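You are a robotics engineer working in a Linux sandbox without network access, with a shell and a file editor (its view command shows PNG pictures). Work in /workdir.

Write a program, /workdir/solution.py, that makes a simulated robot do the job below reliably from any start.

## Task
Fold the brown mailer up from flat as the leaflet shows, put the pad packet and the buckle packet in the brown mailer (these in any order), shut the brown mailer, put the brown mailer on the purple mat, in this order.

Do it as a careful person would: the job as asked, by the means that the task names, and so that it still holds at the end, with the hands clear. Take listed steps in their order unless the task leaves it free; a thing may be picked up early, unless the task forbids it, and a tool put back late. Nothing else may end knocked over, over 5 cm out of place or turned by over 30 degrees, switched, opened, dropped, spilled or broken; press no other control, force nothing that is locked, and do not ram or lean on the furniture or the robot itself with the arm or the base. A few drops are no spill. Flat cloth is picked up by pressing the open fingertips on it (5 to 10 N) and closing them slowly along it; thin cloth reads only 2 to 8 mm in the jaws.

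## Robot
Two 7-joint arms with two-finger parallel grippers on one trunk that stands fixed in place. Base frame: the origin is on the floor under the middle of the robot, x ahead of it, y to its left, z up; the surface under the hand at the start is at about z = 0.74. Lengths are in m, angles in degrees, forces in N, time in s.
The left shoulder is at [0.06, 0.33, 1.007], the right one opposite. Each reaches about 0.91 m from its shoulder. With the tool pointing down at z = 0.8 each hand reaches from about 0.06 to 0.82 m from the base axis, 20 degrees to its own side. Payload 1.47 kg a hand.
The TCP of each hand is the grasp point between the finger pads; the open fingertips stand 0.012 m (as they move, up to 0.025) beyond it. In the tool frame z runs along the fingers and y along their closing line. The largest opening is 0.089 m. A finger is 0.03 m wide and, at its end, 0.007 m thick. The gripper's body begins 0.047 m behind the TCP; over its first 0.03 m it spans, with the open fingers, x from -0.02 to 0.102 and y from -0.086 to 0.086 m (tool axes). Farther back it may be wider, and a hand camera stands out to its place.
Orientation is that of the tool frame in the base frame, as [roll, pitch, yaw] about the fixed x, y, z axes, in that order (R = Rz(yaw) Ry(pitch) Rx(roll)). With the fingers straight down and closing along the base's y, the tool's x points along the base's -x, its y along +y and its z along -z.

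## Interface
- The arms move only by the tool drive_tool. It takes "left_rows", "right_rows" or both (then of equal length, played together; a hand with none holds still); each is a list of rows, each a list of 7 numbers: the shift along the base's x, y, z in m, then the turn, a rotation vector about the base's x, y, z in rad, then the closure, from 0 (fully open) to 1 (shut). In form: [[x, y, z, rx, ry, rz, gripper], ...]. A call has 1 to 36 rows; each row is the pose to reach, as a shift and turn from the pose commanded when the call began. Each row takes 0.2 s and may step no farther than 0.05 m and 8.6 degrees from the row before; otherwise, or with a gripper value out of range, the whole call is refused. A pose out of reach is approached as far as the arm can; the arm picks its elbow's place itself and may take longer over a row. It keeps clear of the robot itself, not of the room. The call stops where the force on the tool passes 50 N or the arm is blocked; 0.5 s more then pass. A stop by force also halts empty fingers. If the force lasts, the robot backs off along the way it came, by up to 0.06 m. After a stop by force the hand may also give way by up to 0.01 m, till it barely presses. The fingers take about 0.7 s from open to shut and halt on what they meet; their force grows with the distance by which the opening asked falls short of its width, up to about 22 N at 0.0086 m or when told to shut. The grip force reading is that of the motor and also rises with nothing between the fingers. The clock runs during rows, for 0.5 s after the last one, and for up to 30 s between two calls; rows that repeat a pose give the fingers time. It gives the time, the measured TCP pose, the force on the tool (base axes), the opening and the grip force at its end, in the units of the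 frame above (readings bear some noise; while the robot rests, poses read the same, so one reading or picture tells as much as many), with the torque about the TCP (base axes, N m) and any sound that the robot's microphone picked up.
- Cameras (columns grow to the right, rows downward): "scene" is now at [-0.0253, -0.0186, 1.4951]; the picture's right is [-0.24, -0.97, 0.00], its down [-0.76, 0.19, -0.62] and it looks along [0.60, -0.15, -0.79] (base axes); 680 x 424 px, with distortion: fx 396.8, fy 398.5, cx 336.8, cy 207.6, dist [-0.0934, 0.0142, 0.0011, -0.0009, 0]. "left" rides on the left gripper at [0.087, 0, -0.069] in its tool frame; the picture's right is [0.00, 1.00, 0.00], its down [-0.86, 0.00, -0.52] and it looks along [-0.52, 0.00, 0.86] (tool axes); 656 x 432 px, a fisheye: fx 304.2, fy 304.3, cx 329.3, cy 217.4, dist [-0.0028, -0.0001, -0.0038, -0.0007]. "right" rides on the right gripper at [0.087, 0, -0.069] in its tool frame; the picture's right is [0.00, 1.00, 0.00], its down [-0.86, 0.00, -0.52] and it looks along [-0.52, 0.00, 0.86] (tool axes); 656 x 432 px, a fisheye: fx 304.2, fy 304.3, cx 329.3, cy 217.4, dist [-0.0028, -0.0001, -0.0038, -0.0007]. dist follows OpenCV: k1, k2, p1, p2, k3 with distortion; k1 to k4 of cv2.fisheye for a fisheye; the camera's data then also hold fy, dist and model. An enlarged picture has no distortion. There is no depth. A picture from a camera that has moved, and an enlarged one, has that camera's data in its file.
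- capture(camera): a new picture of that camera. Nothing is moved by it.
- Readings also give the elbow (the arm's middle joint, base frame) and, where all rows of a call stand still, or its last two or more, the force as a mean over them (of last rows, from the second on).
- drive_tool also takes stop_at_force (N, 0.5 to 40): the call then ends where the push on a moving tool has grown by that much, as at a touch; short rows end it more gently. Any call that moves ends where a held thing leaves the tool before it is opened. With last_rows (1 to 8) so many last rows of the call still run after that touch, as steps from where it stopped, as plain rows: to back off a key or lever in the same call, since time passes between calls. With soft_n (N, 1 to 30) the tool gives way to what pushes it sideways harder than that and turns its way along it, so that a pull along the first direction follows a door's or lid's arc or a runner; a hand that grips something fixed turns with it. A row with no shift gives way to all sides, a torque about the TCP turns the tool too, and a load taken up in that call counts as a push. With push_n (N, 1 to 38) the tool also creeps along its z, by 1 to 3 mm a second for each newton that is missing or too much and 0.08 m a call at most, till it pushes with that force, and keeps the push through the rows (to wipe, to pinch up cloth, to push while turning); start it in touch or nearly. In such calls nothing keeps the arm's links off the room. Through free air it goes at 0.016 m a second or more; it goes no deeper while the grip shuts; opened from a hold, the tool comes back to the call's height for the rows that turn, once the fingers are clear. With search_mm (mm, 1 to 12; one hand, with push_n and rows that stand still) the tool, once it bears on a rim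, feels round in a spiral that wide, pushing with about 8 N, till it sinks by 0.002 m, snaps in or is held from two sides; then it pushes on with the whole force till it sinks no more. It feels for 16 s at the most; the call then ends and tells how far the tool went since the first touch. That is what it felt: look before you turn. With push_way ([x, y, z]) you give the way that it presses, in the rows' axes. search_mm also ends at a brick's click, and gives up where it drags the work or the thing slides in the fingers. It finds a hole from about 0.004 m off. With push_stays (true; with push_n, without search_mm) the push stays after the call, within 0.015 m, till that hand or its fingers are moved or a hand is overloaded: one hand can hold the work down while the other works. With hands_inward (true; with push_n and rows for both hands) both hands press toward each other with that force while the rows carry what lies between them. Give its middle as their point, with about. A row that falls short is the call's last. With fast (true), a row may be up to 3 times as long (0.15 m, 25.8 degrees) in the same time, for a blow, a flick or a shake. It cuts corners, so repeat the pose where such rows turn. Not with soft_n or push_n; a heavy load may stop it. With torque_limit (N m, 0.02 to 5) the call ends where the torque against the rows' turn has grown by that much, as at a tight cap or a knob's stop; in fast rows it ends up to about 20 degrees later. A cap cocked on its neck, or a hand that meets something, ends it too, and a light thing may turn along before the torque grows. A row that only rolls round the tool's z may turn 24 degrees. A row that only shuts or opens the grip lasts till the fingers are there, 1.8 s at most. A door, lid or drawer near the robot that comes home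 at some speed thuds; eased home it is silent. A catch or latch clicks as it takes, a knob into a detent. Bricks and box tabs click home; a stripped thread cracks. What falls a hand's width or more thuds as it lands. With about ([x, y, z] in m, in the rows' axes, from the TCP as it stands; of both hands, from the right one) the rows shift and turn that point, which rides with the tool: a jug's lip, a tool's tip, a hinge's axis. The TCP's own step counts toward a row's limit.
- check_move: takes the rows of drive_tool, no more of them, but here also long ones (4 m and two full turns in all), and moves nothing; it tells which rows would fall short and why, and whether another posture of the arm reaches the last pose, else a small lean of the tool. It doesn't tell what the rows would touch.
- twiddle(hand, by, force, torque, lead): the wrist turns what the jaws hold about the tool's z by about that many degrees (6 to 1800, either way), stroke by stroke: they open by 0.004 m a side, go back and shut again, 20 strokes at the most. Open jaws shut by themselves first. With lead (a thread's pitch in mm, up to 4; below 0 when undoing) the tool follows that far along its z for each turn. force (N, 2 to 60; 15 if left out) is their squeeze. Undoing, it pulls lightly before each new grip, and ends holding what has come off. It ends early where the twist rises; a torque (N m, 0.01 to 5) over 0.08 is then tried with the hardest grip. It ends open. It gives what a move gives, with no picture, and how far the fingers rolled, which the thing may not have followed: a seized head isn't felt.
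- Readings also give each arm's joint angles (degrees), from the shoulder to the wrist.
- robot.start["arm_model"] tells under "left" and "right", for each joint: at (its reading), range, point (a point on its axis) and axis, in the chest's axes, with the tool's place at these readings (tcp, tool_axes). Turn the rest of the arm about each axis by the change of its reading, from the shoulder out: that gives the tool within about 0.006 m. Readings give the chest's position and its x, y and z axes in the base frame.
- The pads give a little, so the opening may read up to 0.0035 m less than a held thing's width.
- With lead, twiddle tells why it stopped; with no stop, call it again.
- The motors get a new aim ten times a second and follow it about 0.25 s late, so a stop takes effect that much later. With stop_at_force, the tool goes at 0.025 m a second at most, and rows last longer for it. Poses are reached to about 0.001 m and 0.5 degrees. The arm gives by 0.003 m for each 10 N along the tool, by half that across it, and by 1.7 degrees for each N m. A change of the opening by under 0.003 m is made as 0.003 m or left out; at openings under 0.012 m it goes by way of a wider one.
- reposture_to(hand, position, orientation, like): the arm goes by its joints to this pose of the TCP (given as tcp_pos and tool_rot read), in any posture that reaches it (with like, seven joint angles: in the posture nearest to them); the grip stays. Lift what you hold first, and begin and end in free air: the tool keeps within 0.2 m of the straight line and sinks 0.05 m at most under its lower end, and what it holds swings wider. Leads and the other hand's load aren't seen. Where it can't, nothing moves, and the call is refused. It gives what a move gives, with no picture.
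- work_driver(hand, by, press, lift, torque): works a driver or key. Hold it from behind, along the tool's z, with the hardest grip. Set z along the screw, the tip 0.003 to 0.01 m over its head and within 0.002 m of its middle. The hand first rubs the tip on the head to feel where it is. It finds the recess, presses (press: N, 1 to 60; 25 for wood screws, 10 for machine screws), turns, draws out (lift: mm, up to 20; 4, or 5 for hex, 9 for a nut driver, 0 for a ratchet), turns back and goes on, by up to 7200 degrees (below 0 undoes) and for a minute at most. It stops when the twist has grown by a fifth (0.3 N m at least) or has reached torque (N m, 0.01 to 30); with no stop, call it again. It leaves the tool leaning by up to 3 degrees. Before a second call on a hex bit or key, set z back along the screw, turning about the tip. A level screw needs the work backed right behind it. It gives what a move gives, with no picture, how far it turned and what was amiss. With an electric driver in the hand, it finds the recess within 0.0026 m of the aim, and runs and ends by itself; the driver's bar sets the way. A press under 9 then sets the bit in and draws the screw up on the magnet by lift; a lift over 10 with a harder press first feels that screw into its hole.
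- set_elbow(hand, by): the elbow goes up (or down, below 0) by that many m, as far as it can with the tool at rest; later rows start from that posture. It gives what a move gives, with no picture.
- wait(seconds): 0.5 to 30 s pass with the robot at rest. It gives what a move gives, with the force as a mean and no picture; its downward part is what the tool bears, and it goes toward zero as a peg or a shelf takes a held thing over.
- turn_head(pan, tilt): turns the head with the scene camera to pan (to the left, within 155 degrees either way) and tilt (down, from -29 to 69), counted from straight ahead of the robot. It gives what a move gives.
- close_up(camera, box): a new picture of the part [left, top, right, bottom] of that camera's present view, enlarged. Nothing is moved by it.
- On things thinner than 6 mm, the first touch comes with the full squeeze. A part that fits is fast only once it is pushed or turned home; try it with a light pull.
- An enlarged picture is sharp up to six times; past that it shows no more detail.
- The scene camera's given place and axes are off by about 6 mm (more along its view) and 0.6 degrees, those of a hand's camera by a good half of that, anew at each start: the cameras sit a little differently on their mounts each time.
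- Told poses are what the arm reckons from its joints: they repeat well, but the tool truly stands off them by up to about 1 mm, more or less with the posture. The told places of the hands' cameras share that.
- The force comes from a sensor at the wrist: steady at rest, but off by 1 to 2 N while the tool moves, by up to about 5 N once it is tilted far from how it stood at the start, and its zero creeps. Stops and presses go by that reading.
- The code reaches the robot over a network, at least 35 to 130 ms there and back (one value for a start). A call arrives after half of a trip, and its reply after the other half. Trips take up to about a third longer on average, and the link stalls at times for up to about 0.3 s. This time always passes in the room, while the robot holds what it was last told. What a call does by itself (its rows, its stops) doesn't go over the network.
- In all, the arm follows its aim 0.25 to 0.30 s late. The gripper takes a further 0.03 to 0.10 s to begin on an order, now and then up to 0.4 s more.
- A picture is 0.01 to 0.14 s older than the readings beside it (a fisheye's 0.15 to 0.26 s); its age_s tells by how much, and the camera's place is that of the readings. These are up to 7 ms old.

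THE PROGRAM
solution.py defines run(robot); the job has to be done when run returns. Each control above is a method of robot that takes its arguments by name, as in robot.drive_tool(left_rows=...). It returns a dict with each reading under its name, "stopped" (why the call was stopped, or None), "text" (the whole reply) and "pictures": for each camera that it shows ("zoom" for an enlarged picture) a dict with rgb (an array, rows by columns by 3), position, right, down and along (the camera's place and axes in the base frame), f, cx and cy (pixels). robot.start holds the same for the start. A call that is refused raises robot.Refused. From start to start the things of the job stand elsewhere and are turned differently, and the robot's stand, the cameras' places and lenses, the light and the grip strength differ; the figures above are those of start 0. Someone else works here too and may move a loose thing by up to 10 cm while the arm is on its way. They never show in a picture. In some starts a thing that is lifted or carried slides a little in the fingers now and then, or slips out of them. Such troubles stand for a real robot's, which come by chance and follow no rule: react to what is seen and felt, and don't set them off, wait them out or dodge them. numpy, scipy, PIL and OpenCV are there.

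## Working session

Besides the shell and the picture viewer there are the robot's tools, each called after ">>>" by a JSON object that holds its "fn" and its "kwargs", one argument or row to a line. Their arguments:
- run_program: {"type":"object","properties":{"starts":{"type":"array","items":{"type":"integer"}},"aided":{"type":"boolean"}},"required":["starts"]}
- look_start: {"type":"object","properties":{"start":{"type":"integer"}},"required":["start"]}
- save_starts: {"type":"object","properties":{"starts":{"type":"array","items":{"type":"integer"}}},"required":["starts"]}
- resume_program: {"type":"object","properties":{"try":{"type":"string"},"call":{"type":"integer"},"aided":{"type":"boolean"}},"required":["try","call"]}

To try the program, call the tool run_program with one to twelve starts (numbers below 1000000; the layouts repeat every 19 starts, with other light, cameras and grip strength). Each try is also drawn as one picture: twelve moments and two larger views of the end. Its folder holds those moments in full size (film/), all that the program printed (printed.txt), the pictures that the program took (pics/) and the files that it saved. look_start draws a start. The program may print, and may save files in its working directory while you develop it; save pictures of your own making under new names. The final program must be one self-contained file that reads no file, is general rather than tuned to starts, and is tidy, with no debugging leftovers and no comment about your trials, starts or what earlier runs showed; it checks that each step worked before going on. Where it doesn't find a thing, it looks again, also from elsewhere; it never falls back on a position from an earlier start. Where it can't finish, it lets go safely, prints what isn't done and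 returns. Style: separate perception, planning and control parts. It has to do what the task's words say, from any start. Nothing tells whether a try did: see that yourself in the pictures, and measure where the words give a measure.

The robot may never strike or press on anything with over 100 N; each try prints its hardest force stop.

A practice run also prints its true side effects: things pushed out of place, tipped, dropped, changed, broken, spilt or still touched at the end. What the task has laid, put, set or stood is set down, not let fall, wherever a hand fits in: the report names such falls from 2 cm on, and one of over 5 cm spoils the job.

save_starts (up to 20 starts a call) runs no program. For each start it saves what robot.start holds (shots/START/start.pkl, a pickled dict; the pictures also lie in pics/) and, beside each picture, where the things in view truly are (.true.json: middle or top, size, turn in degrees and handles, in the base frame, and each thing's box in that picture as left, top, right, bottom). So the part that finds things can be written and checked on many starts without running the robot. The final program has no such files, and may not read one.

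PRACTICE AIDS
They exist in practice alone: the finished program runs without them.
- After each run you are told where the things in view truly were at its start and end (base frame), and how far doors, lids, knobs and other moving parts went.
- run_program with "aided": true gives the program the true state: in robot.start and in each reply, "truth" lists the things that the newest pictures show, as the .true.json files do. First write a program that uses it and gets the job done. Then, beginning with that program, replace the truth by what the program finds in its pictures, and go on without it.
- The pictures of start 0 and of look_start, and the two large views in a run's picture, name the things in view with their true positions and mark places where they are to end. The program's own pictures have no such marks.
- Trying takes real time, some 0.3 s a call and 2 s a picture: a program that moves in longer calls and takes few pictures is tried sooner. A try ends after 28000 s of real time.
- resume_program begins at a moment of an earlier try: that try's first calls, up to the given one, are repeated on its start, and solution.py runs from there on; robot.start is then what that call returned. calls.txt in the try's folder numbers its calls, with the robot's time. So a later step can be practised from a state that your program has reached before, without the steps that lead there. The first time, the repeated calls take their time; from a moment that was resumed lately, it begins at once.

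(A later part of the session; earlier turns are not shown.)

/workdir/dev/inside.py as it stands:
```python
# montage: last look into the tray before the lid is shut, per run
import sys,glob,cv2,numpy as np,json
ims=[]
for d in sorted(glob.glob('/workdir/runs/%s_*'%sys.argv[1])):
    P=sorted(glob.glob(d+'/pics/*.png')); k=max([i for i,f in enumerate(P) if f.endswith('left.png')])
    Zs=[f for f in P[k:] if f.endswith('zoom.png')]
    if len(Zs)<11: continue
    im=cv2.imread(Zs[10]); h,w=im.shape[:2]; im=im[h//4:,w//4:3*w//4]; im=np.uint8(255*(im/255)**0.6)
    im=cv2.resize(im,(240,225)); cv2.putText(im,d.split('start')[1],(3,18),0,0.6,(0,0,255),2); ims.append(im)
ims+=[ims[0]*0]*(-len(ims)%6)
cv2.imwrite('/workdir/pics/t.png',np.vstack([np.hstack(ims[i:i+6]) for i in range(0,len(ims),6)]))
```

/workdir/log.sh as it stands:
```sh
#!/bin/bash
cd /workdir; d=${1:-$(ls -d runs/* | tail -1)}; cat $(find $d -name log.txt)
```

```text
truly, at the start (base frame, m): brown mailer middle [0.606, -0.087, 0.741], turned 136.0 degrees; pad packet middle [0.736, 0.1, 0.748], turned 164.0 degrees; brown mailer inside top [0.603, -0.09, 0.743], turned 136.0 degrees; buckle packet middle [0.585, 0.179, 0.748], turned -152.0 degrees; purple mat top [0.57, -0.45, 0.742], turned -90.0 degrees; brown mailer left lid wing middle [0.567, -0.269, 0.741], turned to 0.0 degrees (shut 90.0, open 0.0); brown mailer tuck flap middle [0.445, -0.255, 0.741], turned to -0.0 degrees (shut 90.0, open 0.0); brown mailer lid middle [0.496, -0.201, 0.741], turned to -0.0 degrees (shut 90.0, open 0.0); brown mailer left back ear middle [0.629, -0.218, 0.741], turned to 0.0 degrees (shut 90.0, open 0.0); brown mailer back wall middle [0.55, -0.145, 0.741], turned to -0.0 degrees (shut 90.0, open 0.0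); brown mailer right lid wing middle [0.425, -0.134, 0.741], turned to 0.0 degrees (shut 90.0, open 0.0); lamp box middle [0.46, 0.671, 0.761], turned -3.0 degrees; brown mailer left outer wall middle [0.69, -0.167, 0.741], turned to -0.0 degrees (shut 90.0, open 0.0); brown mailer left wall top middle [0.713, -0.189, 0.741], turned to -0.0 degrees (shut 90.0, open 0.0); brown mailer left inner wall middle [0.736, -0.211, 0.741], turned to -0.0 degrees (shut 90.0, open 0.0); brown mailer right back ear middle [0.474, -0.069, 0.741], turned to 0.0 degrees (shut 90.0, open 0.0)
truly, at the end (base frame, m): brown mailer middle [0.572, -0.448, 0.743], turned -89.0 degrees; pad packet middle [0.575, -0.422, 0.753], turned 1.0 degrees; brown mailer front wall middle [0.52, -0.449, 0.772], turned to 89.3 degrees (shut 90.0, open 0.0); brown mailer tuck flap middle [0.523, -0.449, 0.771], turned to 88.3 degrees (shut 90.0, open 0.0); brown mailer lid middle [0.572, -0.448, 0.798], turned to 91.2 degrees (shut 90.0, open 0.0); brown mailer left wall top middle [0.57, -0.363, 0.8], turned to 92.3 degrees (shut 90.0, open 0.0); brown mailer left front ear middle [0.541, -0.363, 0.771], turned to 89.4 degrees (shut 90.0, open 0.0); brown mailer right wall top middle [0.573, -0.533, 0.8], turned to 94.0 degrees (shut 90.0, open 0.0); brown mailer left lid wing middle [0.572, -0.37, 0.778], turned to 88.9 degrees (shut 90.0, open 0.0); brown mailer left inner wall middle [0.571, -0.366, 0.773], turned to 87.0 degrees (shut 90.0, open 0.0); brown mailer left outer wall middle [0.57, -0.359, 0.772], turned to 89.5 degrees (shut 90.0, open 0.0); brown mailer right lid wing middle [0.574, -0.525, 0.778], turned to 88.9 degrees (shut 90.0, open 0.0); brown mailer right inner wall middle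 [0.573, -0.529, 0.772], turned to 85.3 degrees (shut 90.0, open 0.0); brown mailer right outer wall middle [0.573, -0.536, 0.772], turned to 89.5 degrees (shut 90.0, open 0.0); brown mailer left back ear middle [0.599, -0.362, 0.77], turned to 89.4 degrees (shut 90.0, open 0.0); brown mailer back wall middle [0.623, -0.447, 0.772], turned to 91.1 degrees (shut 90.0, open 0.0)
truly, parts that move: brown mailer left lid wing turns from 90 (shut) to 0 (open) degrees: 0 at the start, 0 to 152.3 on the way, 88.9 at the end; brown mailer tuck flap turns from 90 (shut) to 0 (open) degrees: -0 at the start, -0.4 to 125.5 on the way, 88.3 at the end; brown mailer lid turns from 90 (shut) to 0 (open) degrees: -0 at the start, -13.3 to 91.3 on the way, 91.2 at the end; brown mailer left back ear turns from 90 (shut) to 0 (open) degrees: 0 at the start, -73.1 to 158.4 on the way, 89.4 at the end; brown mailer back wall turns from 90 (shut) to 0 (open) degrees: -0 at the start, -0 to 161.3 on the way, 91.1 at the end; brown mailer right lid wing turns from 90 (shut) to 0 (open) degrees: 0 at the start, -9 to 153.3 on the way, 88.9 at the end; brown mailer left outer wall turns from 90 (shut) to 0 (open) degrees: -0 at the start, -1.1 to 90.4 on the way, 89.5 at the end; brown mailer left wall top turns from 90 (shut) to 0 (open) degrees: -0 at the start, -0.6 to 94.3 on the way, 92.3 at the end

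start 190: the program ran to its end; ended at 898 s after 424 calls; force stops 0; side effects: none; picture: runs/089_start190/film.png
truly, at the start (base frame, m): brown mailer middle [0.697, -0.086, 0.741], turned 92.0 degrees; pad packet middle [0.518, 0.122, 0.748], turned -80.0 degrees; brown mailer inside top [0.693, -0.086, 0.743], turned 92.0 degrees; buckle packet middle [0.478, 0.209, 0.748], turned -5.0 degrees; purple mat top [0.62, -0.45, 0.742], turned -90.0 degrees; brown mailer right lid wing middle [0.535, 0.006, 0.741], turned to 0.0 degrees (shut 90.0, open 0.0); brown mailer right back ear middle [0.615, 0.019, 0.741], turned to 0.0 degrees (shut 90.0, open 0.0); brown mailer tuck flap middle [0.464, -0.094, 0.741], turned to -0.0 degrees (shut 90.0, open 0.0); brown mailer left lid wing middle [0.542, -0.189, 0.741], turned to 0.0 degrees (shut 90.0, open 0.0); brown mailer lid middle [0.539, -0.091, 0.741], turned to -0.0 degrees (shut 90.0, open 0.0); brown mailer right inner wall middle [0.691, 0.094, 0.741], turned to -0.0 degrees (shut 90.0, open 0.0); brown mailer right wall top middle [0.692, 0.063, 0.741], turned to -0.0 degrees (shut 90.0, open 0.0); brown mailer right outer wall middle [0.693, 0.031, 0.741], turned to -0.0 degrees (shut 90.0, open 0.0); brown mailer left back ear middle [0.623, -0.196, 0.741], turned to 0.0 degrees (shut 90.0, open 0.0); brown mailer back wall middle [0.617, -0.089, 0.741], turned to -0.0 degrees (shut 90.0, open 0.0); brown mailer left outer wall middle [0.701, -0.203, 0.741], turned to -0.0 degrees (shut 90.0, open 0.0)
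truly, at the end (base frame, m): brown mailer middle [0.608, -0.439, 0.743], turned -89.0 degrees; pad packet middle [0.612, -0.412, 0.753], turned -179.0 degrees; brown mailer front wall middle [0.556, -0.439, 0.772], turned to 89.3 degrees (shut 90.0, open 0.0); brown mailer tuck flap middle [0.559, -0.439, 0.771], turned to 88.3 degrees (shut 90.0, open 0.0); brown mailer lid middle [0.609, -0.439, 0.798], turned to 91.2 degrees (shut 90.0, open 0.0); brown mailer left front ear middle [0.578, -0.354, 0.771], turned to 89.6 degrees (shut 90.0, open 0.0); brown mailer left wall top middle [0.607, -0.353, 0.8], turned to 92.4 degrees (shut 90.0, open 0.0); brown mailer right wall top middle [0.609, -0.524, 0.8], turned to 92.0 degrees (shut 90.0, open 0.0); brown mailer left lid wing middle [0.608, -0.361, 0.778], turned to 88.9 degrees (shut 90.0, open 0.0); brown mailer left inner wall middle [0.607, -0.357, 0.773], turned to 86.9 degrees (shut 90.0, open 0.0); brown mailer left outer wall middle [0.607, -0.35, 0.772], turned to 89.5 degrees (shut 90.0, open 0.0); brown mailer right lid wing middle [0.61, -0.516, 0.778], turned to 88.9 degrees (shut 90.0, open 0.0); brown mailer right inner wall middle [0.609, -0.52, 0.773], turned to 87.3 degrees (shut 90.0, open 0.0); brown mailer right outer wall middle [0.61, -0.527, 0.772], turned to 89.5 degrees (shut 90.0, open 0.0); lamp box middle [0.51, 0.671, 0.761], turned -3.0 degrees; brown mailer back wall middle [0.659, -0.438, 0.772], turned to 91.1 degrees (shut 90.0, open 0.0)
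truly, parts that move: brown mailer right lid wing turns from 90 (shut) to 0 (open) degrees: 0 at the start, -8.5 to 153.6 on the way, 88.9 at the end; brown mailer right back ear turns from 90 (shut) to 0 (open) degrees: 0 at the start, -71.3 to 154.4 on the way, 89.5 at the end; brown mailer tuck flap turns from 90 (shut) to 0 (open) degrees: -0 at the start, -0.9 to 124.8 on the way, 88.3 at the end; brown mailer left lid wing turns from 90 (shut) to 0 (open) degrees: 0 at the start, 0 to 153.9 on the way, 88.9 at the end; brown mailer lid turns from 90 (shut) to 0 (open) degrees: -0 at the start, -11.3 to 91.3 on the way, 91.2 at the end; brown mailer right inner wall turns from 90 (shut) to 0 (open) degrees: -0 at the start, -0 to 110.6 on the way, 87.3 at the end; brown mailer right wall top turns from 90 (shut) to 0 (open) degrees: -0 at the start, -0 to 94.1 on the way, 92 at the end; brown mailer right outer wall turns from 90 (shut) to 0 (open) degrees: -0 at the start, -1.1 to 90.5 on the way, 89.5 at the end

start 203: the program ran to its end; ended at 875 s after 426 calls; force stops 0; side effects: none; picture: runs/089_start203/film.png
truly, at the start (base frame, m): brown mailer middle [0.478, -0.043, 0.741], turned -170.0 degrees; pad packet middle [0.414, 0.206, 0.748], turned -100.0 degrees; brown mailer inside top [0.479, -0.047, 0.743], turned -170.0 degrees; buckle packet middle [0.575, 0.192, 0.748], turned -61.0 degrees; purple mat top [0.52, -0.45, 0.742], turned -90.0 degrees; brown mailer front wall middle [0.465, 0.036, 0.741], turned to 0.0 degrees (shut 90.0, open 0.0); brown mailer right front ear middle [0.359, 0.016, 0.741], turned to -0.0 degrees (shut 90.0, open 0.0); brown mailer left front ear middle [0.571, 0.053, 0.741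], turned to -0.0 degrees (shut 90.0, open 0.0); brown mailer right outer wall middle [0.363, -0.063, 0.741], turned to -0.0 degrees (shut 90.0, open 0.0); brown mailer left outer wall middle [0.594, -0.023, 0.741], turned to -0.0 degrees (shut 90.0, open 0.0); brown mailer right lid wing middle [0.409, -0.216, 0.741], turned to 0.0 degrees (shut 90.0, open 0.0); brown mailer right wall top middle [0.332, -0.068, 0.741], turned to -0.0 degrees (shut 90.0, open 0.0); brown mailer left wall top middle [0.625, -0.018, 0.741], turned to -0.0 degrees (shut 90.0, open 0.0); brown mailer right back ear middle [0.386, -0.139, 0.741], turned to 0.0 degrees (shut 90.0, open 0.0); brown mailer right inner wall middle [0.301, -0.073, 0.741], turned to -0.0 degrees (shut 90.0, open 0.0); brown mailer lid middle [0.505, -0.199, 0.741], turned to -0.0 degrees (shut 90.0, open 0.0)
truly, at the end (base frame, m): brown mailer middle [0.521, -0.451, 0.743], turned -90.0 degrees; pad packet middle [0.523, -0.425, 0.753], turned -180.0 degrees; brown mailer front wall middle [0.469, -0.451, 0.772], turned to 89.3 degrees (shut 90.0, open 0.0); brown mailer tuck flap middle [0.472, -0.451, 0.771], turned to 88.3 degrees (shut 90.0, open 0.0); brown mailer lid middle [0.522, -0.451, 0.798], turned to 91.2 degrees (shut 90.0, open 0.0); brown mailer left wall top middle [0.521, -0.366, 0.8], turned to 92.6 degrees (shut 90.0, open 0.0); brown mailer left front ear middle [0.491, -0.366, 0.771], turned to 89.8 degrees (shut 90.0, open 0.0); brown mailer right wall top middle [0.522, -0.536, 0.8], turned to 92.8 degrees (shut 90.0, open 0.0); brown mailer left lid wing middle [0.522, -0.373, 0.778], turned to 88.9 degrees (shut 90.0, open 0.0); brown mailer right front ear middle [0.492, -0.536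, 0.771], turned to 89.5 degrees (shut 90.0, open 0.0); brown mailer left inner wall middle [0.521, -0.369, 0.773], turned to 86.7 degrees (shut 90.0, open 0.0); brown mailer left outer wall middle [0.521, -0.362, 0.772], turned to 89.5 degrees (shut 90.0, open 0.0); brown mailer right lid wing middle [0.522, -0.528, 0.778], turned to 88.9 degrees (shut 90.0, open 0.0); brown mailer right inner wall middle [0.521, -0.532, 0.772], turned to 86.5 degrees (shut 90.0, open 0.0); brown mailer right outer wall middle [0.522, -0.539, 0.772], turned to 89.5 degrees (shut 90.0, open 0.0); brown mailer back wall middle [0.572, -0.451, 0.772], turned to 91.1 degrees (shut 90.0, open 0.0)
truly, parts that move: brown mailer front wall turns from 90 (shut) to 0 (open) degrees: 0 at the start, 0 to 158 on the way, 89.3 at the end; brown mailer right front ear turns from 90 (shut) to 0 (open) degrees: -0 at the start, -68.6 to 160.1 on the way, 89.5 at the end; brown mailer left front ear turns from 90 (shut) to 0 (open) degrees: -0 at the start, -68.6 to 162.3 on the way, 89.8 at the end; brown mailer right outer wall turns from 90 (shut) to 0 (open) degrees: -0 at the start, -0 to 90.4 on the way, 89.5 at the end; brown mailer left outer wall turns from 90 (shut) to 0 (open) degrees: -0 at the start, -0.4 to 90.5 on the way, 89.5 at the end; brown mailer right lid wing turns from 90 (shut) to 0 (open) degrees: 0 at the start, -9.3 to 152.1 on the way, 88.9 at the end; brown mailer right wall top turns from 90 (shut) to 0 (open) degrees: -0 at the start, -0 to 94.5 on the way, 92.8 at the end; brown mailer left wall top turns from 90 (shut) to 0 (open) degrees: -0 at the start, -0.6 to 94.3 on the way, 92.6 at the end

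start 204: the program ran to its end; ended at 868 s after 420 calls; force stops 0; side effects: none; picture: runs/089_start204/film.png
truly, at the start (base frame, m): brown mailer middle [0.576, -0.029, 0.742], turned -134.0 degrees; pad packet middle [0.738, 0.236, 0.748], turned 176.0 degrees; brown mailer inside top [0.579, -0.032, 0.744], turned -134.0 degrees; buckle packet middle [0.584, 0.221, 0.748], turned -37.0 degrees; purple mat top [0.57, -0.35, 0.742], turned -90.0 degrees; lamp box middle [0.46, 0.771, 0.761], turned -3.0 degrees; header sign middle [0.64, 0.795, 0.785], turned 0.0 degrees; pad box middle [0.46, 0.859, 0.756], turned -2.0 degrees; brown mailer right inner wall middle [0.451, -0.158, 0.743], turned to -0.0 degrees (shut 90.0, open 0.0); brown mailer right wall top middle [0.472, -0.135, 0.743], turned to -0.0 degrees (shut 90.0, open 0.0); brown mailer right outer wall middle [0.494, -0.113, 0.742], turned to -0.0 degrees (shut 90.0, open 0.0); brown mailer right back ear middle [0.557, -0.161, 0.743], turned to -0.0 degrees (shut 90.0, open 0.0); brown mailer right front ear middle [0.445, -0.051, 0.742], turned to -0.0 degrees (shut 90.0, open 0.0); brown mailer right lid wing middle [0.622, -0.21, 0.743], turned to 0.2 degrees (shut 90.0, open 0.0); brown mailer back wall middle [0.634, -0.085, 0.743], turned to 0.1 degrees (shut 90.0, open 0.0); brown mailer front wall middle [0.519, 0.027, 0.742], turned to 0.0 degrees (shut 90.0, open 0.0)
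truly, at the end (base frame, m): brown mailer middle [0.575, -0.35, 0.743], turned -89.0 degrees; pad packet middle [0.579, -0.324, 0.753], turned 1.0 degrees; brown mailer front wall middle [0.523, -0.351, 0.772], turned to 89.3 degrees (shut 90.0, open 0.0); brown mailer tuck flap middle [0.526, -0.351, 0.771], turned to 88.3 degrees (shut 90.0, open 0.0); brown mailer right wall top middle [0.576, -0.435, 0.8], turned to 92.2 degrees (shut 90.0, open 0.0); brown mailer right front ear middle [0.546, -0.436, 0.771], turned to 89.6 degrees (shut 90.0, open 0.0); brown mailer lid middle [0.575, -0.35, 0.798], turned to 91.2 degrees (shut 90.0, open 0.0); brown mailer right lid wing middle [0.576, -0.427, 0.778], turned to 89.8 degrees (shut 90.0, open 0.0); brown mailer right inner wall middle [0.576, -0.431, 0.773], turned to 87.1 degrees (shut 90.0, open 0.0); brown mailer right outer wall middle [0.576, -0.439, 0.772], turned to 89.5 degrees (shut 90.0, open 0.0); brown mailer left wall top middle [0.573, -0.265, 0.8], turned to 92.9 degrees (shut 90.0, open 0.0); brown mailer left front ear middle [0.544, -0.265, 0.771], turned to 89.5 degrees (shut 90.0, open 0.0); brown mailer left lid wing middle [0.575, -0.273, 0.778], turned to 89.7 degrees (shut 90.0, open 0.0); brown mailer left inner wall middle [0.574, -0.269, 0.772], turned to 86.4 degrees (shut 90.0, open 0.0); brown mailer left outer wall middle [0.573, -0.262, 0.772], turned to 89.5 degrees (shut 90.0, open 0.0); brown mailer back wall middle [0.625, -0.349, 0.772], turned to 91.1 degrees (shut 90.0, open 0.0)
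truly, parts that move: brown mailer right inner wall turns from 90 (shut) to 0 (open) degrees: -0 at the start, -0 to 109.1 on the way, 87.1 at the end; brown mailer right wall top turns from 90 (shut) to 0 (open) degrees: -0 at the start, -0 to 94.2 on the way, 92.2 at the end; brown mailer right outer wall turns from 90 (shut) to 0 (open) degrees: -0 at the start, -0 to 90.6 on the way, 89.5 at the end; brown mailer right back ear turns from 90 (shut) to 0 (open) degrees: -0 at the start, -69 to 156.7 on the way, 89.5 at the end; brown mailer right front ear turns from 90 (shut) to 0 (open) degrees: -0 at the start, -70.3 to 160.9 on the way, 89.6 at the end; brown mailer right lid wing turns from 90 (shut) to 0 (open) degrees: 0.2 at the start, -10.2 to 155.3 on the way, 89.8 at the end; brown mailer back wall turns from 90 (shut) to 0 (open) degrees: 0.1 at the start, -0 to 160.2 on the way, 91.1 at the end; brown mailer front wall turns from 90 (shut) to 0 (open) degrees: 0 at the start, -0.2 to 158.6 on the way, 89.3 at the end

start 207: the program ran to its end; ended at 813 s after 407 calls; force stops 1, the hardest at 50 N; side effects: none; picture: runs/089_start207/film.png
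truly, at the start (base frame, m): brown mailer middle [0.422, 0.023, 0.741], turned -113.0 degrees; pad packet middle [0.326, 0.305, 0.748], turned 27.0 degrees; brown mailer inside top [0.426, 0.021, 0.743], turned -113.0 degrees; buckle packet middle [0.641, 0.149, 0.748], turned -164.0 degrees; purple mat top [0.47, -0.4, 0.742], turned -90.0 degrees; brown mailer right back ear middle [0.453, -0.106, 0.741], turned to 0.0 degrees (shut 90.0, open 0.0); brown mailer right wall top middle [0.364, -0.114, 0.741], turned to -0.0 degrees (shut 90.0, open 0.0); brown mailer right outer wall middle [0.376, -0.085, 0.741], turned to -0.0 degrees (shut 90.0, open 0.0); brown mailer right lid wing middle [0.53, -0.129, 0.741], turned to 0.0 degrees (shut 90.0, open 0.0); brown mailer left inner wall middle [0.492, 0.189, 0.741], turned to -0.0 degrees (shut 90.0, open 0.0); brown mailer right inner wall middle [0.352, -0.143, 0.741], turned to -0.0 degrees (shut 90.0, open 0.0); brown mailer left wall top middle [0.48, 0.16, 0.741], turned to -0.0 degrees (shut 90.0, open 0.0); brown mailer left front ear middle [0.391, 0.152, 0.741], turned to -0.0 degrees (shut 90.0, open 0.0); brown mailer back wall middle [0.496, -0.008, 0.741], turned to -0.0 degrees (shut 90.0, open 0.0); brown mailer left outer wall middle [0.467, 0.131, 0.741], turned to -0.0 degrees (shut 90.0, open 0.0); brown mailer lid middle [0.568, -0.039, 0.741], turned to -0.0 degrees (shut 90.0, open 0.0)
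truly, at the end (base frame, m): brown mailer middle [0.468, -0.399, 0.743], turned -89.0 degrees; pad packet middle [0.473, -0.373, 0.753], turned 180.0 degrees; brown mailer lid middle [0.469, -0.399, 0.798], turned to 91.2 degrees (shut 90.0, open 0.0); brown mailer right wall top middle [0.47, -0.484, 0.8], turned to 92.5 degrees (shut 90.0, open 0.0); brown mailer front wall middle [0.417, -0.399, 0.772], turned to 89.3 degrees (shut 90.0, open 0.0); brown mailer tuck flap middle [0.42, -0.399, 0.771], turned to 88.4 degrees (shut 90.0, open 0.0); brown mailer right front ear middle [0.44, -0.484, 0.771], turned to 89.5 degrees (shut 90.0, open 0.0); brown mailer right lid wing middle [0.47, -0.476, 0.778], turned to 88.9 degrees (shut 90.0, open 0.0); brown mailer left wall top middle [0.467, -0.313, 0.8], turned to 92.3 degrees (shut 90.0, open 0.0); brown mailer right inner wall middle [0.469, -0.48, 0.773], turned to 86.8 degrees (shut 90.0, open 0.0); brown mailer right outer wall middle [0.47, -0.487, 0.772], turned to 89.5 degrees (shut 90.0, open 0.0); brown mailer left front ear middle [0.438, -0.314, 0.771], turned to 89.7 degrees (shut 90.0, open 0.0); brown mailer left lid wing middle [0.468, -0.321, 0.778], turned to 88.9 degrees (shut 90.0, open 0.0); brown mailer left inner wall middle [0.467, -0.317, 0.773], turned to 86.9 degrees (shut 90.0, open 0.0); brown mailer left outer wall middle [0.467, -0.31, 0.772], turned to 89.5 degrees (shut 90.0, open 0.0); brown mailer back wall middle [0.519, -0.398, 0.772], turned to 91.1 degrees (shut 90.0, open 0.0)
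truly, parts that move: brown mailer right back ear turns from 90 (shut) to 0 (open) degrees: 0 at the start, -73.3 to 154.8 on the way, 89.5 at the end; brown mailer right wall top turns from 90 (shut) to 0 (open) degrees: -0 at the start, -0 to 94.2 on the way, 92.5 at the end; brown mailer right outer wall turns from 90 (shut) to 0 (open) degrees: -0 at the start, -0 to 90.5 on the way, 89.5 at the end; brown mailer right lid wing turns from 90 (shut) to 0 (open) degrees: 0 at the start, -10.7 to 154 on the way, 88.9 at the end; brown mailer left inner wall turns from 90 (shut) to 0 (open) degrees: -0 at the start, -0.1 to 109.2 on the way, 86.9 at the end; brown mailer right inner wall turns from 90 (shut) to 0 (open) degrees: -0 at the start, -0 to 109.8 on the way, 86.8 at the end; brown mailer left wall top turns from 90 (shut) to 0 (open) degrees: -0 at the start, -0.6 to 94.4 on the way, 92.3 at the end; brown mailer left front ear turns from 90 (shut) to 0 (open) degrees: -0 at the start, -51.2 to 161.4 on the way, 89.7 at the end

start 208: the program ran to its end; ended at 986 s after 469 calls; force stops 0; side effects: none; picture: runs/089_start208/film.png
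truly, at the start (base frame, m): brown mailer middle [0.606, -0.087, 0.741], turned 136.0 degrees; pad packet middle [0.736, 0.101, 0.748], turned 164.0 degrees; brown mailer inside top [0.603, -0.089, 0.743], turned 136.0 degrees; buckle packet middle [0.584, 0.179, 0.748], turned -152.0 degrees; purple mat top [0.57, -0.45, 0.742], turned -90.0 degrees; brown mailer left lid wing middle [0.567, -0.269, 0.741], turned to 0.0 degrees (shut 90.0, open 0.0); brown mailer right inner wall middle [0.476, 0.038, 0.741], turned to -0.0 degrees (shut 90.0, open 0.0); brown mailer left back ear middle [0.629, -0.218, 0.741], turned to 0.0 degrees (shut 90.0, open 0.0); brown mailer tuck flap middle [0.445, -0.255, 0.741], turned to -0.0 degrees (shut 90.0, open 0.0); brown mailer lid middle [0.496, -0.201, 0.741], turned to -0.0 degrees (shut 90.0, open 0.0); brown mailer right wall top middle [0.498, 0.016, 0.741], turned to -0.0 degrees (shut 90.0, open 0.0); brown mailer right front ear middle [0.582, 0.044, 0.741], turned to -0.0 degrees (shut 90.0, open 0.0); brown mailer right outer wall middle [0.521, -0.006, 0.741], turned to -0.0 degrees (shut 90.0, open 0.0); brown mailer back wall middle [0.55, -0.145, 0.741], turned to -0.0 degrees (shut 90.0, open 0.0); brown mailer left outer wall middle [0.69, -0.167, 0.741], turned to -0.0 degrees (shut 90.0, open 0.0); brown mailer left wall top middle [0.713, -0.189, 0.741], turned to -0.0 degrees (shut 90.0, open 0.0)
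truly, at the end (base frame, m): brown mailer middle [0.575, -0.45, 0.743], turned -89.0 degrees; pad packet middle [0.574, -0.424, 0.753], turned 1.0 degrees; brown mailer front wall middle [0.523, -0.45, 0.772], turned to 89.3 degrees (shut 90.0, open 0.0); brown mailer tuck flap middle [0.526, -0.45, 0.771], turned to 88.4 degrees (shut 90.0, open 0.0); brown mailer lid middle [0.575, -0.45, 0.798], turned to 91.2 degrees (shut 90.0, open 0.0); brown mailer left wall top middle [0.574, -0.365, 0.8], turned to 92.6 degrees (shut 90.0, open 0.0); brown mailer left front ear middle [0.545, -0.365, 0.771], turned to 89.7 degrees (shut 90.0, open 0.0); brown mailer right wall top middle [0.576, -0.535, 0.8], turned to 92.1 degrees (shut 90.0, open 0.0); brown mailer left lid wing middle [0.575, -0.373, 0.778], turned to 88.9 degrees (shut 90.0, open 0.0); brown mailer left inner wall middle [0.574, -0.369, 0.773], turned to 86.7 degrees (shut 90.0, open 0.0); brown mailer left outer wall middle [0.574, -0.361, 0.772], turned to 89.5 degrees (shut 90.0, open 0.0); brown mailer right lid wing middle [0.577, -0.527, 0.778], turned to 88.9 degrees (shut 90.0, open 0.0); brown mailer right inner wall middle [0.576, -0.531, 0.773], turned to 87.1 degrees (shut 90.0, open 0.0); brown mailer right outer wall middle [0.576, -0.539, 0.772], turned to 89.5 degrees (shut 90.0, open 0.0); brown mailer left back ear middle [0.603, -0.365, 0.77], turned to 89.5 degrees (shut 90.0, open 0.0); brown mailer back wall middle [0.626, -0.45, 0.772], turned to 91.1 degrees (shut 90.0, open 0.0)
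truly, parts that move: brown mailer left lid wing turns from 90 (shut) to 0 (open) degrees: 0 at the start, 0 to 153.3 on the way, 88.9 at the end; brown mailer right inner wall turns from 90 (shut) to 0 (open) degrees: -0 at the start, -0 to 110.3 on the way, 87.1 at the end; brown mailer left back ear turns from 90 (shut) to 0 (open) degrees: 0 at the start, -69.6 to 156.9 on the way, 89.5 at the end; brown mailer tuck flap turns from 90 (shut) to 0 (open) degrees: -0 at the start, -0.2 to 125.9 on the way, 88.4 at the end; brown mailer lid turns from 90 (shut) to 0 (open) degrees: -0 at the start, -13 to 91.3 on the way, 91.2 at the end; brown mailer right wall top turns from 90 (shut) to 0 (open) degrees: -0 at the start, -0 to 94.2 on the way, 92.1 at the end; brown mailer right front ear turns from 90 (shut) to 0 (open) degrees: -0 at the start, -59.4 to 159.6 on the way, 89.5 at the end; brown mailer right outer wall turns from 90 (shut) to 0 (open) degrees: -0 at the start, -0 to 90.5 on the way, 89.5 at the end

start 209: the program ran to its end; ended at 919 s after 423 calls; force stops 0; side effects: none; picture: runs/089_start209/film.png
truly, at the start (base frame, m): brown mailer middle [0.697, -0.086, 0.741], turned 92.0 degrees; pad packet middle [0.518, 0.122, 0.748], turned -80.0 degrees; brown mailer inside top [0.693, -0.086, 0.743], turned 92.0 degrees; buckle packet middle [0.478, 0.209, 0.748], turned -5.0 degrees; purple mat top [0.62, -0.45, 0.742], turned -90.0 degrees; brown mailer tuck flap middle [0.464, -0.094, 0.741], turned to -0.0 degrees (shut 90.0, open 0.0); brown mailer left lid wing middle [0.542, -0.189, 0.741], turned to 0.0 degrees (shut 90.0, open 0.0); brown mailer lid middle [0.539, -0.091, 0.741], turned to -0.0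 degrees (shut 90.0, open 0.0); brown mailer left back ear middle [0.623, -0.196, 0.741], turned to 0.0 degrees (shut 90.0, open 0.0); brown mailer back wall middle [0.617, -0.089, 0.741], turned to -0.0 degrees (shut 90.0, open 0.0); brown mailer right lid wing middle [0.535, 0.006, 0.741], turned to 0.0 degrees (shut 90.0, open 0.0); brown mailer right back ear middle [0.615, 0.019, 0.741], turned to 0.0 degrees (shut 90.0, open 0.0); brown mailer left outer wall middle [0.701, -0.203, 0.741], turned to -0.0 degrees (shut 90.0, open 0.0); brown mailer left wall top middle [0.703, -0.235, 0.741], turned to -0.0 degrees (shut 90.0, open 0.0); brown mailer left inner wall middle [0.704, -0.266, 0.741], turned to -0.0 degrees (shut 90.0, open 0.0); brown mailer right inner wall middle [0.691, 0.094, 0.741], turned to -0.0 degrees (shut 90.0, open 0.0)
truly, at the end (base frame, m): brown mailer middle [0.609, -0.438, 0.743], turned -89.0 degrees; pad packet middle [0.612, -0.413, 0.753], turned -179.0 degrees; brown mailer front wall middle [0.557, -0.439, 0.772], turned to 89.3 degrees (shut 90.0, open 0.0); brown mailer tuck flap middle [0.56, -0.439, 0.771], turned to 88.3 degrees (shut 90.0, open 0.0); brown mailer lid middle [0.609, -0.438, 0.798], turned to 91.2 degrees (shut 90.0, open 0.0); brown mailer left front ear middle [0.578, -0.353, 0.771], turned to 89.7 degrees (shut 90.0, open 0.0); brown mailer left wall top middle [0.607, -0.353, 0.8], turned to 92.4 degrees (shut 90.0, open 0.0); brown mailer right front ear middle [0.581, -0.524, 0.771], turned to 89.4 degrees (shut 90.0, open 0.0); brown mailer right wall top middle [0.61, -0.523, 0.8], turned to 92.6 degrees (shut 90.0, open 0.0); brown mailer left lid wing middle [0.608, -0.361, 0.778], turned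 to 88.9 degrees (shut 90.0, open 0.0); brown mailer left inner wall middle [0.607, -0.357, 0.773], turned to 86.8 degrees (shut 90.0, open 0.0); brown mailer left outer wall middle [0.607, -0.349, 0.772], turned to 89.5 degrees (shut 90.0, open 0.0); brown mailer right lid wing middle [0.611, -0.515, 0.778], turned to 88.9 degrees (shut 90.0, open 0.0); brown mailer right inner wall middle [0.61, -0.519, 0.773], turned to 86.7 degrees (shut 90.0, open 0.0); brown mailer right outer wall middle [0.61, -0.526, 0.772], turned to 89.5 degrees (shut 90.0, open 0.0); lamp box middle [0.51, 0.671, 0.761], turned -3.0 degrees
truly, parts that move: brown mailer tuck flap turns from 90 (shut) to 0 (open) degrees: -0 at the start, -0.2 to 125.7 on the way, 88.3 at the end; brown mailer left lid wing turns from 90 (shut) to 0 (open) degrees: 0 at the start, 0 to 152.7 on the way, 88.9 at the end; brown mailer lid turns from 90 (shut) to 0 (open) degrees: -0 at the start, -9.4 to 91.3 on the way, 91.2 at the end; brown mailer left back ear turns from 90 (shut) to 0 (open) degrees: 0 at the start, -68.8 to 158.5 on the way, 89.5 at the end; brown mailer back wall turns from 90 (shut) to 0 (open) degrees: -0 at the start, -0 to 160.3 on the way, 91.1 at the end; brown mailer right lid wing turns from 90 (shut) to 0 (open) degrees: 0 at the start, -12.6 to 153.9 on the way, 88.9 at the end; brown mailer right back ear turns from 90 (shut) to 0 (open) degrees: 0 at the start, -68.8 to 155.2 on the way, 89.4 at the end; brown mailer left outer wall turns from 90 (shut) to 0 (open) degrees: -0 at the start, -1 to 90.5 on the way, 89.5 at the end
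```

```bash
cd /workdir; wc -c runs/089*/printed.txt; for d in runs/088* runs/089*; do cmp -s $d/solution.py solution.py || echo "differs $d"; done; python3 dev/inside.py 089; head -5 runs/089_start207/calls.txt | cut -c1-250; grep -n -i -E "stop|force|thud|leav|slip" runs/089_start207/calls.txt | cut -c1-220 | head -30
```

```text
0 runs/089_start184/printed.txt
0 runs/089_start185/printed.txt
0 runs/089_start186/printed.txt
0 runs/089_start187/printed.txt
0 runs/089_start188/printed.txt
0 runs/089_start189/printed.txt
0 runs/089_start190/printed.txt
0 runs/089_start203/printed.txt
0 runs/089_start204/printed.txt
0 runs/089_start207/printed.txt
0 runs/089_start208/printed.txt
0 runs/089_start209/printed.txt
0 total
1 4.9 s reposture_to
2 9.4 s reposture_to
3 10.5 s turn_head
4 10.6 s capture
5 10.8 s capture
```

View /workdir/runs/089_start207/film.png

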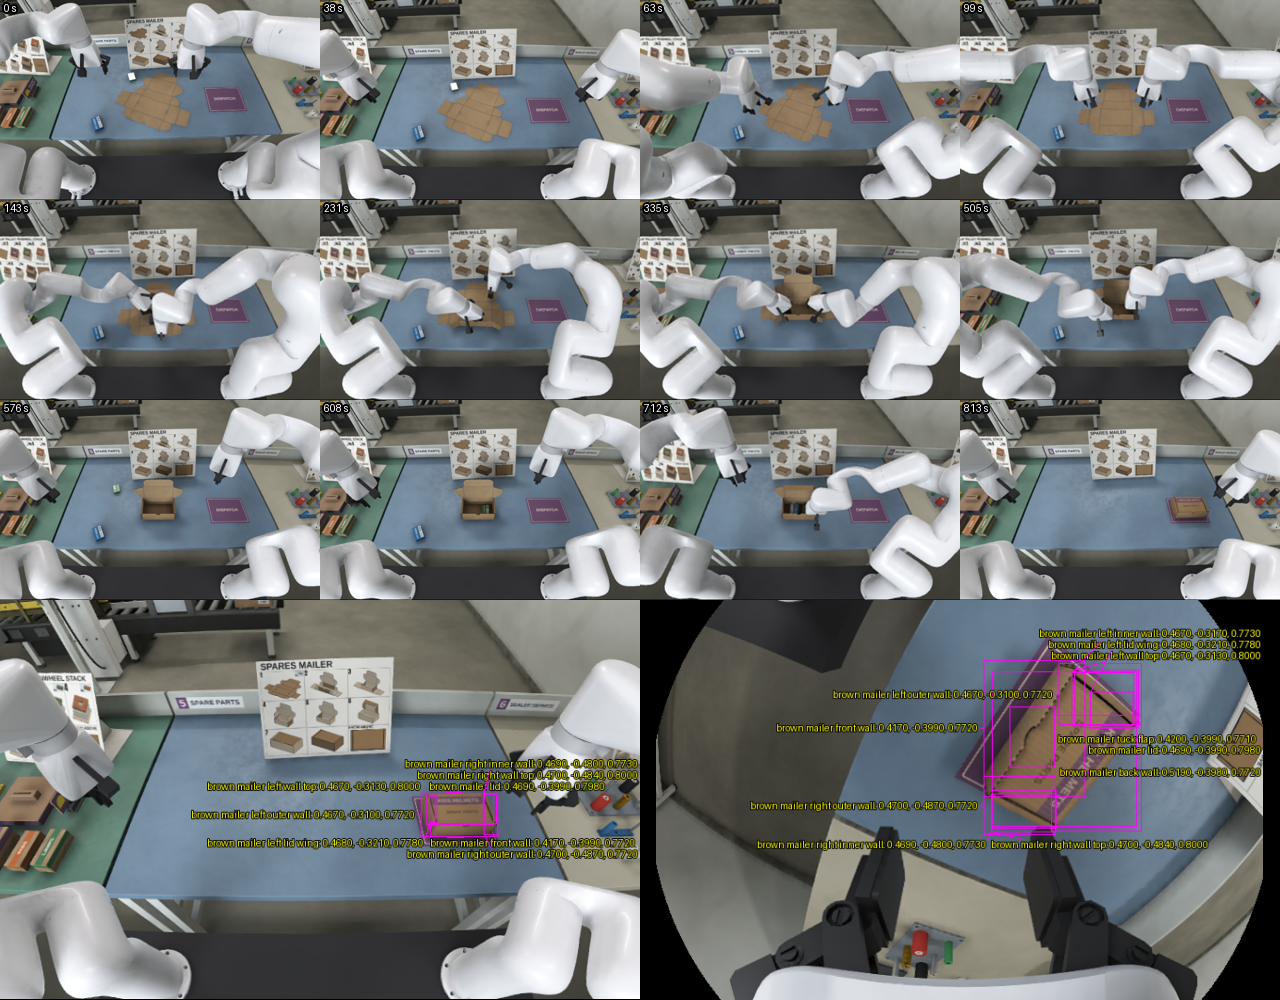

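View /workdir/pics/t.png

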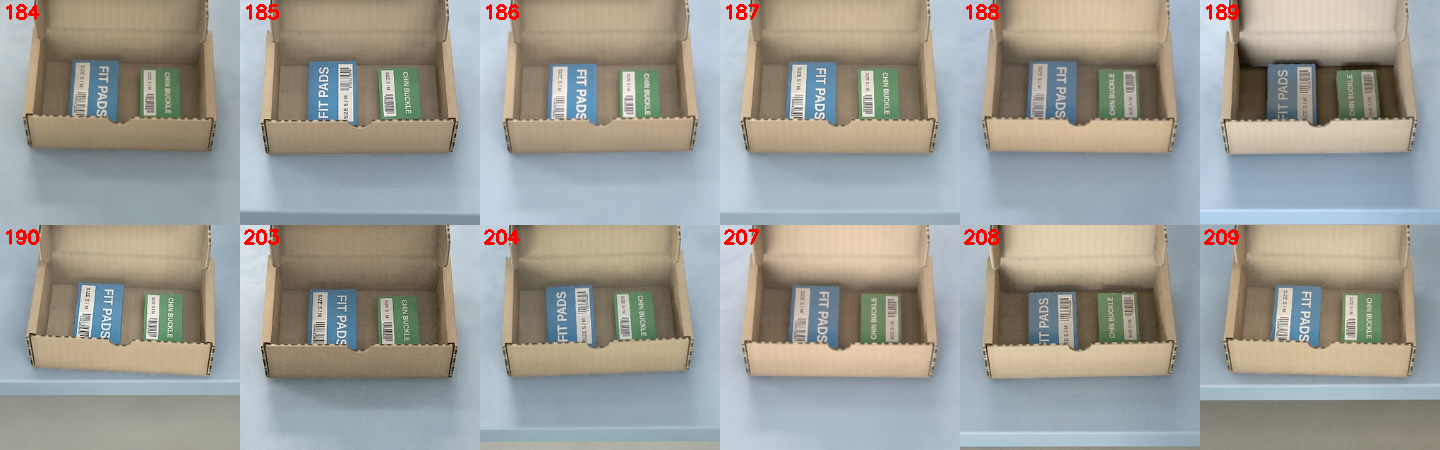

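```bash
cd /workdir; paste <(head -75 runs/089_start207/calls.txt) <(head -75 runs/089_start188/calls.txt) | column -t -s$'\t'; ls runs/089_start207/film; cat dev/wrap.py; cat sum.sh
```

```text
00_0s.png
01_38s.png
02_63s.png
03_99s.png
04_143s.png
05_231s.png
06_335s.png
07_505s.png
08_576s.png
09_608s.png
10_712s.png
11_813s.png


# ---------------- dev wrapper ----------------
import pickle as _pk, time as _t, traceback as _tb, sys as _sys
CFG=dict(stop=None,verbose=1,resume=None,tries=4,truth=False,hook=None)
def log(*a):
    with open('log.txt','a') as f: print(*a,file=f)
TN={'front wall':'front','back wall':'back','lid':'lid','tuck flap':'tuck'}
for _w in ('left','right'):
    TN.update({f'{_w} outer wall':f'{_w} wall',f'{_w} wall top':f'{_w} crest',f'{_w} inner wall':f'{_w} liner',f'{_w} lid wing':f'{_w} wing',f'{_w} front ear':f'{_w} front ear',f'{_w} back ear':f'{_w} back ear'})
def short(n): return ''.join(w[0] for w in n.split()).upper()+('g' if 'wing' in n else '') if ' ' in n else n[:4]
def v3(v): return ','.join('%.1f'%a for a in v)
def tplace(t):
    p=to_bench(t.get('centre',t.get('top'))); return Place(p[0],p[1],wrap(t['yaw']+90))
def true_mailer(T):
    if 'brown mailer' not in T: return None
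    c=tplace(T['brown mailer']); folds={v:T['brown mailer '+k]['now'] for k,v in TN.items() if 'brown mailer '+k in T}
    ax=[T['brown mailer '+k]['axis'] for k in ('front wall','back wall','left outer wall','right outer wall','lid','tuck flap') if 'brown mailer '+k in T]
    yaw=c.yaw+np.mean([0]+[wrap(azimuth(a)-c.yaw,90) for a in ax])
    piv={'front wall':(0,-51.5,0),'back wall':(0,51.5,0),'left outer wall':(-88.2,0,0),'right outer wall':(88.2,0,0)}
    o=np.mean([c.origin]+[to_bench(T['brown mailer '+k]['pivot'])-turn(Z,yaw)@v for k,v in piv.items() if 'brown mailer '+k in T],0)
    return Mailer(Place(o[0],o[1],yaw),folds)
class Spy:
    def __init__(s,r): s.r=r; s.n=0; s.start=r.start; s.Refused=r.Refused; s.T={t['name']:t for t in r.start.get('truth') or []}; s.all=dict(s.T); s.seen={}; s.time=0; s.job=None
    def __getattr__(s,name):
        def f(**k):
            r=getattr(s.r,name)(**k); s.n+=1; s.time=r.get('time',s.time)
            if r.get('truth'): s.T={t['name']:t for t in r['truth']}; s.all.update(s.T)
            ex=[l[:170] for l in r['text'].split('\n') if not l.startswith(('left_','right_','chest','head','truth','time','right j','left j','stops so'))]
            if name in('drive_tool','reposture_to','wait'):
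                o=''; m=true_mailer(s.T)
                if m:
                    ch={n:a for n,a in m.folds.items() if abs(a-s.seen.get(n,0))>1.5}; s.seen.update(ch)
                    o=' '.join('%s=%.0f'%(short(n),a) for n,a in ch.items())
                    if not m.place.near(s.seen.get('P',BENCH),1.5,.7): s.seen['P']=m.place; o+=' box '+v3(m.place)
                    if s.T['brown mailer']['tilt']>1: o+=' tilt %d'%s.T['brown mailer']['tilt']
                for n in ('pad packet','buckle packet','purple mat'):
                    if n in s.T and not tplace(s.T[n]).near(s.seen.get(n,BENCH),2,3): s.seen[n]=tplace(s.T[n]); o+=' %s %s z%.0f t%s'%(n[:3],v3(s.seen[n]),to_bench(s.T[n].get('centre',s.T[n].get('top')))[2],s.T[n].get('tilt'))
                hs=[h for h in HAND.values() if h+'_rows' in k or k.get('hand')==h]
                fr=_sys._getframe(1); names=[]
                while fr:
                    if fr.f_code.co_name not in('move','follow','<lambda>','run','attempt','f','<module>','both'): names.append(fr.f_code.co_name)
                    if fr.f_code.co_name=='attempt': break
                    fr=fr.f_back
                with open('moves.txt','a') as fo: print('#%d'%s.n,'<'.join(names[:2]),' '.join('%s %s g%.1f F%s J%s'%(h[0],v3(s.job.arms.frame.inward(to_bench(r[h+'_tcp_pos'])+fingertip_length(r[h+'_finger_gap']*1000)*(BENCH_AXES.T@Rotation.from_euler('xyz',r[h+'_tool_rot'],degrees=True).as_matrix()[:,2]))),r[h+'_finger_gap']*1000,v3(np.array(r[h+'_ft_force'])@BENCH_AXES),','.join('%.0f'%a for a in r[h+'_joint angles'])) for h in hs),'|',o,file=fo)
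                if ex and not (names[0]=='lift' and 'left the tool' in ex[0]): log('  #%d'%s.n,names[:2],ex)
            return r
        return f
def run(robot):
    spy=Spy(robot); job=Job(spy); spy.job=job; E=job.eyes; t0=_t.time()
    def dump(tag,**k): _pk.dump(dict(place=tuple(E.mailer.place),folds=E.mailer.folds,mounts=E.mounts,T=spy.T,all=spy.all,step=job.steps[0][0],**k),open('%03d_%s.pkl'%(spy.n,tag),'wb'))
    def after(name,fn):
        old=getattr(E,name)
        def f(*a,**k): r=old(*a,**k); fn(r,*a); return r
        setattr(E,name,f)
    def err(tag):
        m=true_mailer(spy.T); p=E.mailer.place
        log('  #%d %s'%(spy.n,tag),'err '+v3((p.x-m.place.x,p.y-m.place.y,wrap(p.yaw-m.place.yaw))) if m else v3(p))
    after('view',lambda v,*a:dump(v.camera,pic=v.picture)); after('zoom',lambda v,*a:dump('zoom',pic=v.picture))
    after('find_mailer',lambda r,*a:err('find %s'%(r and v3(r)))); after('calibrate',lambda r,*a:err('calib %s'%r))
    after('read_lid',lambda r,*a:log('  #%d lid'%spy.n,r,true_mailer(spy.all) and true_mailer(spy.all).folds['lid']))
    oldtrack=E.track
    def track(*a):
        r=oldtrack(*a); err(('track' if r else 'TRACK FAIL')+' %.3f'%E.evidence.misfit(E.mailer)); return r
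    E.track=track
    oldread=E.read
    def read(options,*a):
        c=oldread(options,*a); m=true_mailer(spy.all)
        log('  #%d read'%spy.n,c,{short(n):round(m.folds.get(n,999)) for n in options[c] if n!='floor'} if m else list(options[c])[0])
        if CFG['truth']:
            c=min(options,key=lambda k:sum(abs(a-m.folds.get(n,a))*(.1 if 'ear' in n else 1) for n,a in options[k].items())+1e-3*(k!=c)); E.assume(options[c])
        return c
    E.read=read
    oldfm=fit_mailer
    def fitm(v,*a,**k):
        r=oldfm(v,*a,**k)
        if len(v)>1: log('  #%d seen %.2f'%(spy.n,r[1]))
        return r
    globals()['fit_mailer']=fitm
    oldfit=fit_packet
    def fitp(view,name,*a,**k):
        p,c=oldfit(view,name,*a,**k); t=spy.T.get(name+' packet'); t=t and tplace(t)
        log('  #%d packet %s %s %.2f'%(spy.n,name,view.camera,c),'err '+v3((p.x-t.x,p.y-t.y,wrap(p.yaw-t.yaw,180))) if t else v3(p)); return p,c
    globals()['fit_packet']=fitp
    oldinit=Hitch.__init__
    def hinit(s,*a): oldinit(s,*a); log('  #%d HITCH'%spy.n,*a)
    Hitch.__init__=hinit
    try:
        if CFG['resume']:
            R=CFG['resume']; E.mailer=Mailer(Place(*R['place']),R['folds']); E.mounts={k:np.array(v) for k,v in R['mounts'].items()}; job.route=E.mailer.place.outward(BLANK_CENTRE)[None]
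            job.arms.frame=E.mailer.place; job.arms.aims={s:Pose(a,np.array(b),g) for s,(a,b,g) in R['aims'].items()}
            job.holds={k:globals()[v] for k,v in R.get('holds',[R['holder']] if R.get('holder') else [])}; job.steps=job.steps[[w for w,_ in job.steps].index(R['what']):]; E.survey(); job.shapes=R.get('shapes',job.shapes); job.tray_place=Place(*R.get('tray',(0,456,0))); job.work_place=Place(*R.get('work',R['place'])); job.mat=E.plan.mat()
        if CFG['hook']: CFG['hook'](job,spy)
        while job.steps:
            what,step=job.steps[0]
            with open('states.txt','a') as f: print(repr(dict(n=spy.n,what=what,shapes=job.shapes,work=[float(v) for v in job.work_place or (0,456,0)],tray=[float(v) for v in job.tray_place or (0,456,0)],place=[float(v) for v in E.mailer.place],folds={k:float(v) for k,v in E.mailer.folds.items()},mounts={k:v.tolist() for k,v in E.mounts.items()},aims={s:(p.tip.tolist(),p.axes.tolist(),p.gap) for s,p in job.arms.aims.items()},holds=[(sd,[k for k,v in globals().items() if v is h][0]) for sd,h in job.holds.items()])),file=f)
            if what==CFG['stop']: break
            log('#%d t=%.0f real=%.0f %s'%(spy.n,spy.time,_t.time()-t0,what))
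            job.attempt(step,CFG['tries']); job.steps.pop(0)
        log('#%d t=%.0f real=%.0f END'%(spy.n,spy.time,_t.time()-t0))
    except GiveUp as e: log('GIVEUP',e)
    except Exception: log(' | '.join(l.strip()[-110:] for l in _tb.format_exc().split('\n')[3:] if l.strip().startswith('File') or not l.startswith(' ')))
#!/bin/bash
for d in /workdir/runs/$1_*; do echo "== $(basename $d)"; ./log.sh $d | awk '/^#/{s=$0;next} /HITCH|FAIL|GIVEUP|File|out of reach|thud|stopped/{if(s!=""){print s;s=""}; print} END{print s}' | cut -c1-${2:-210}; donebash: column: command not found
```

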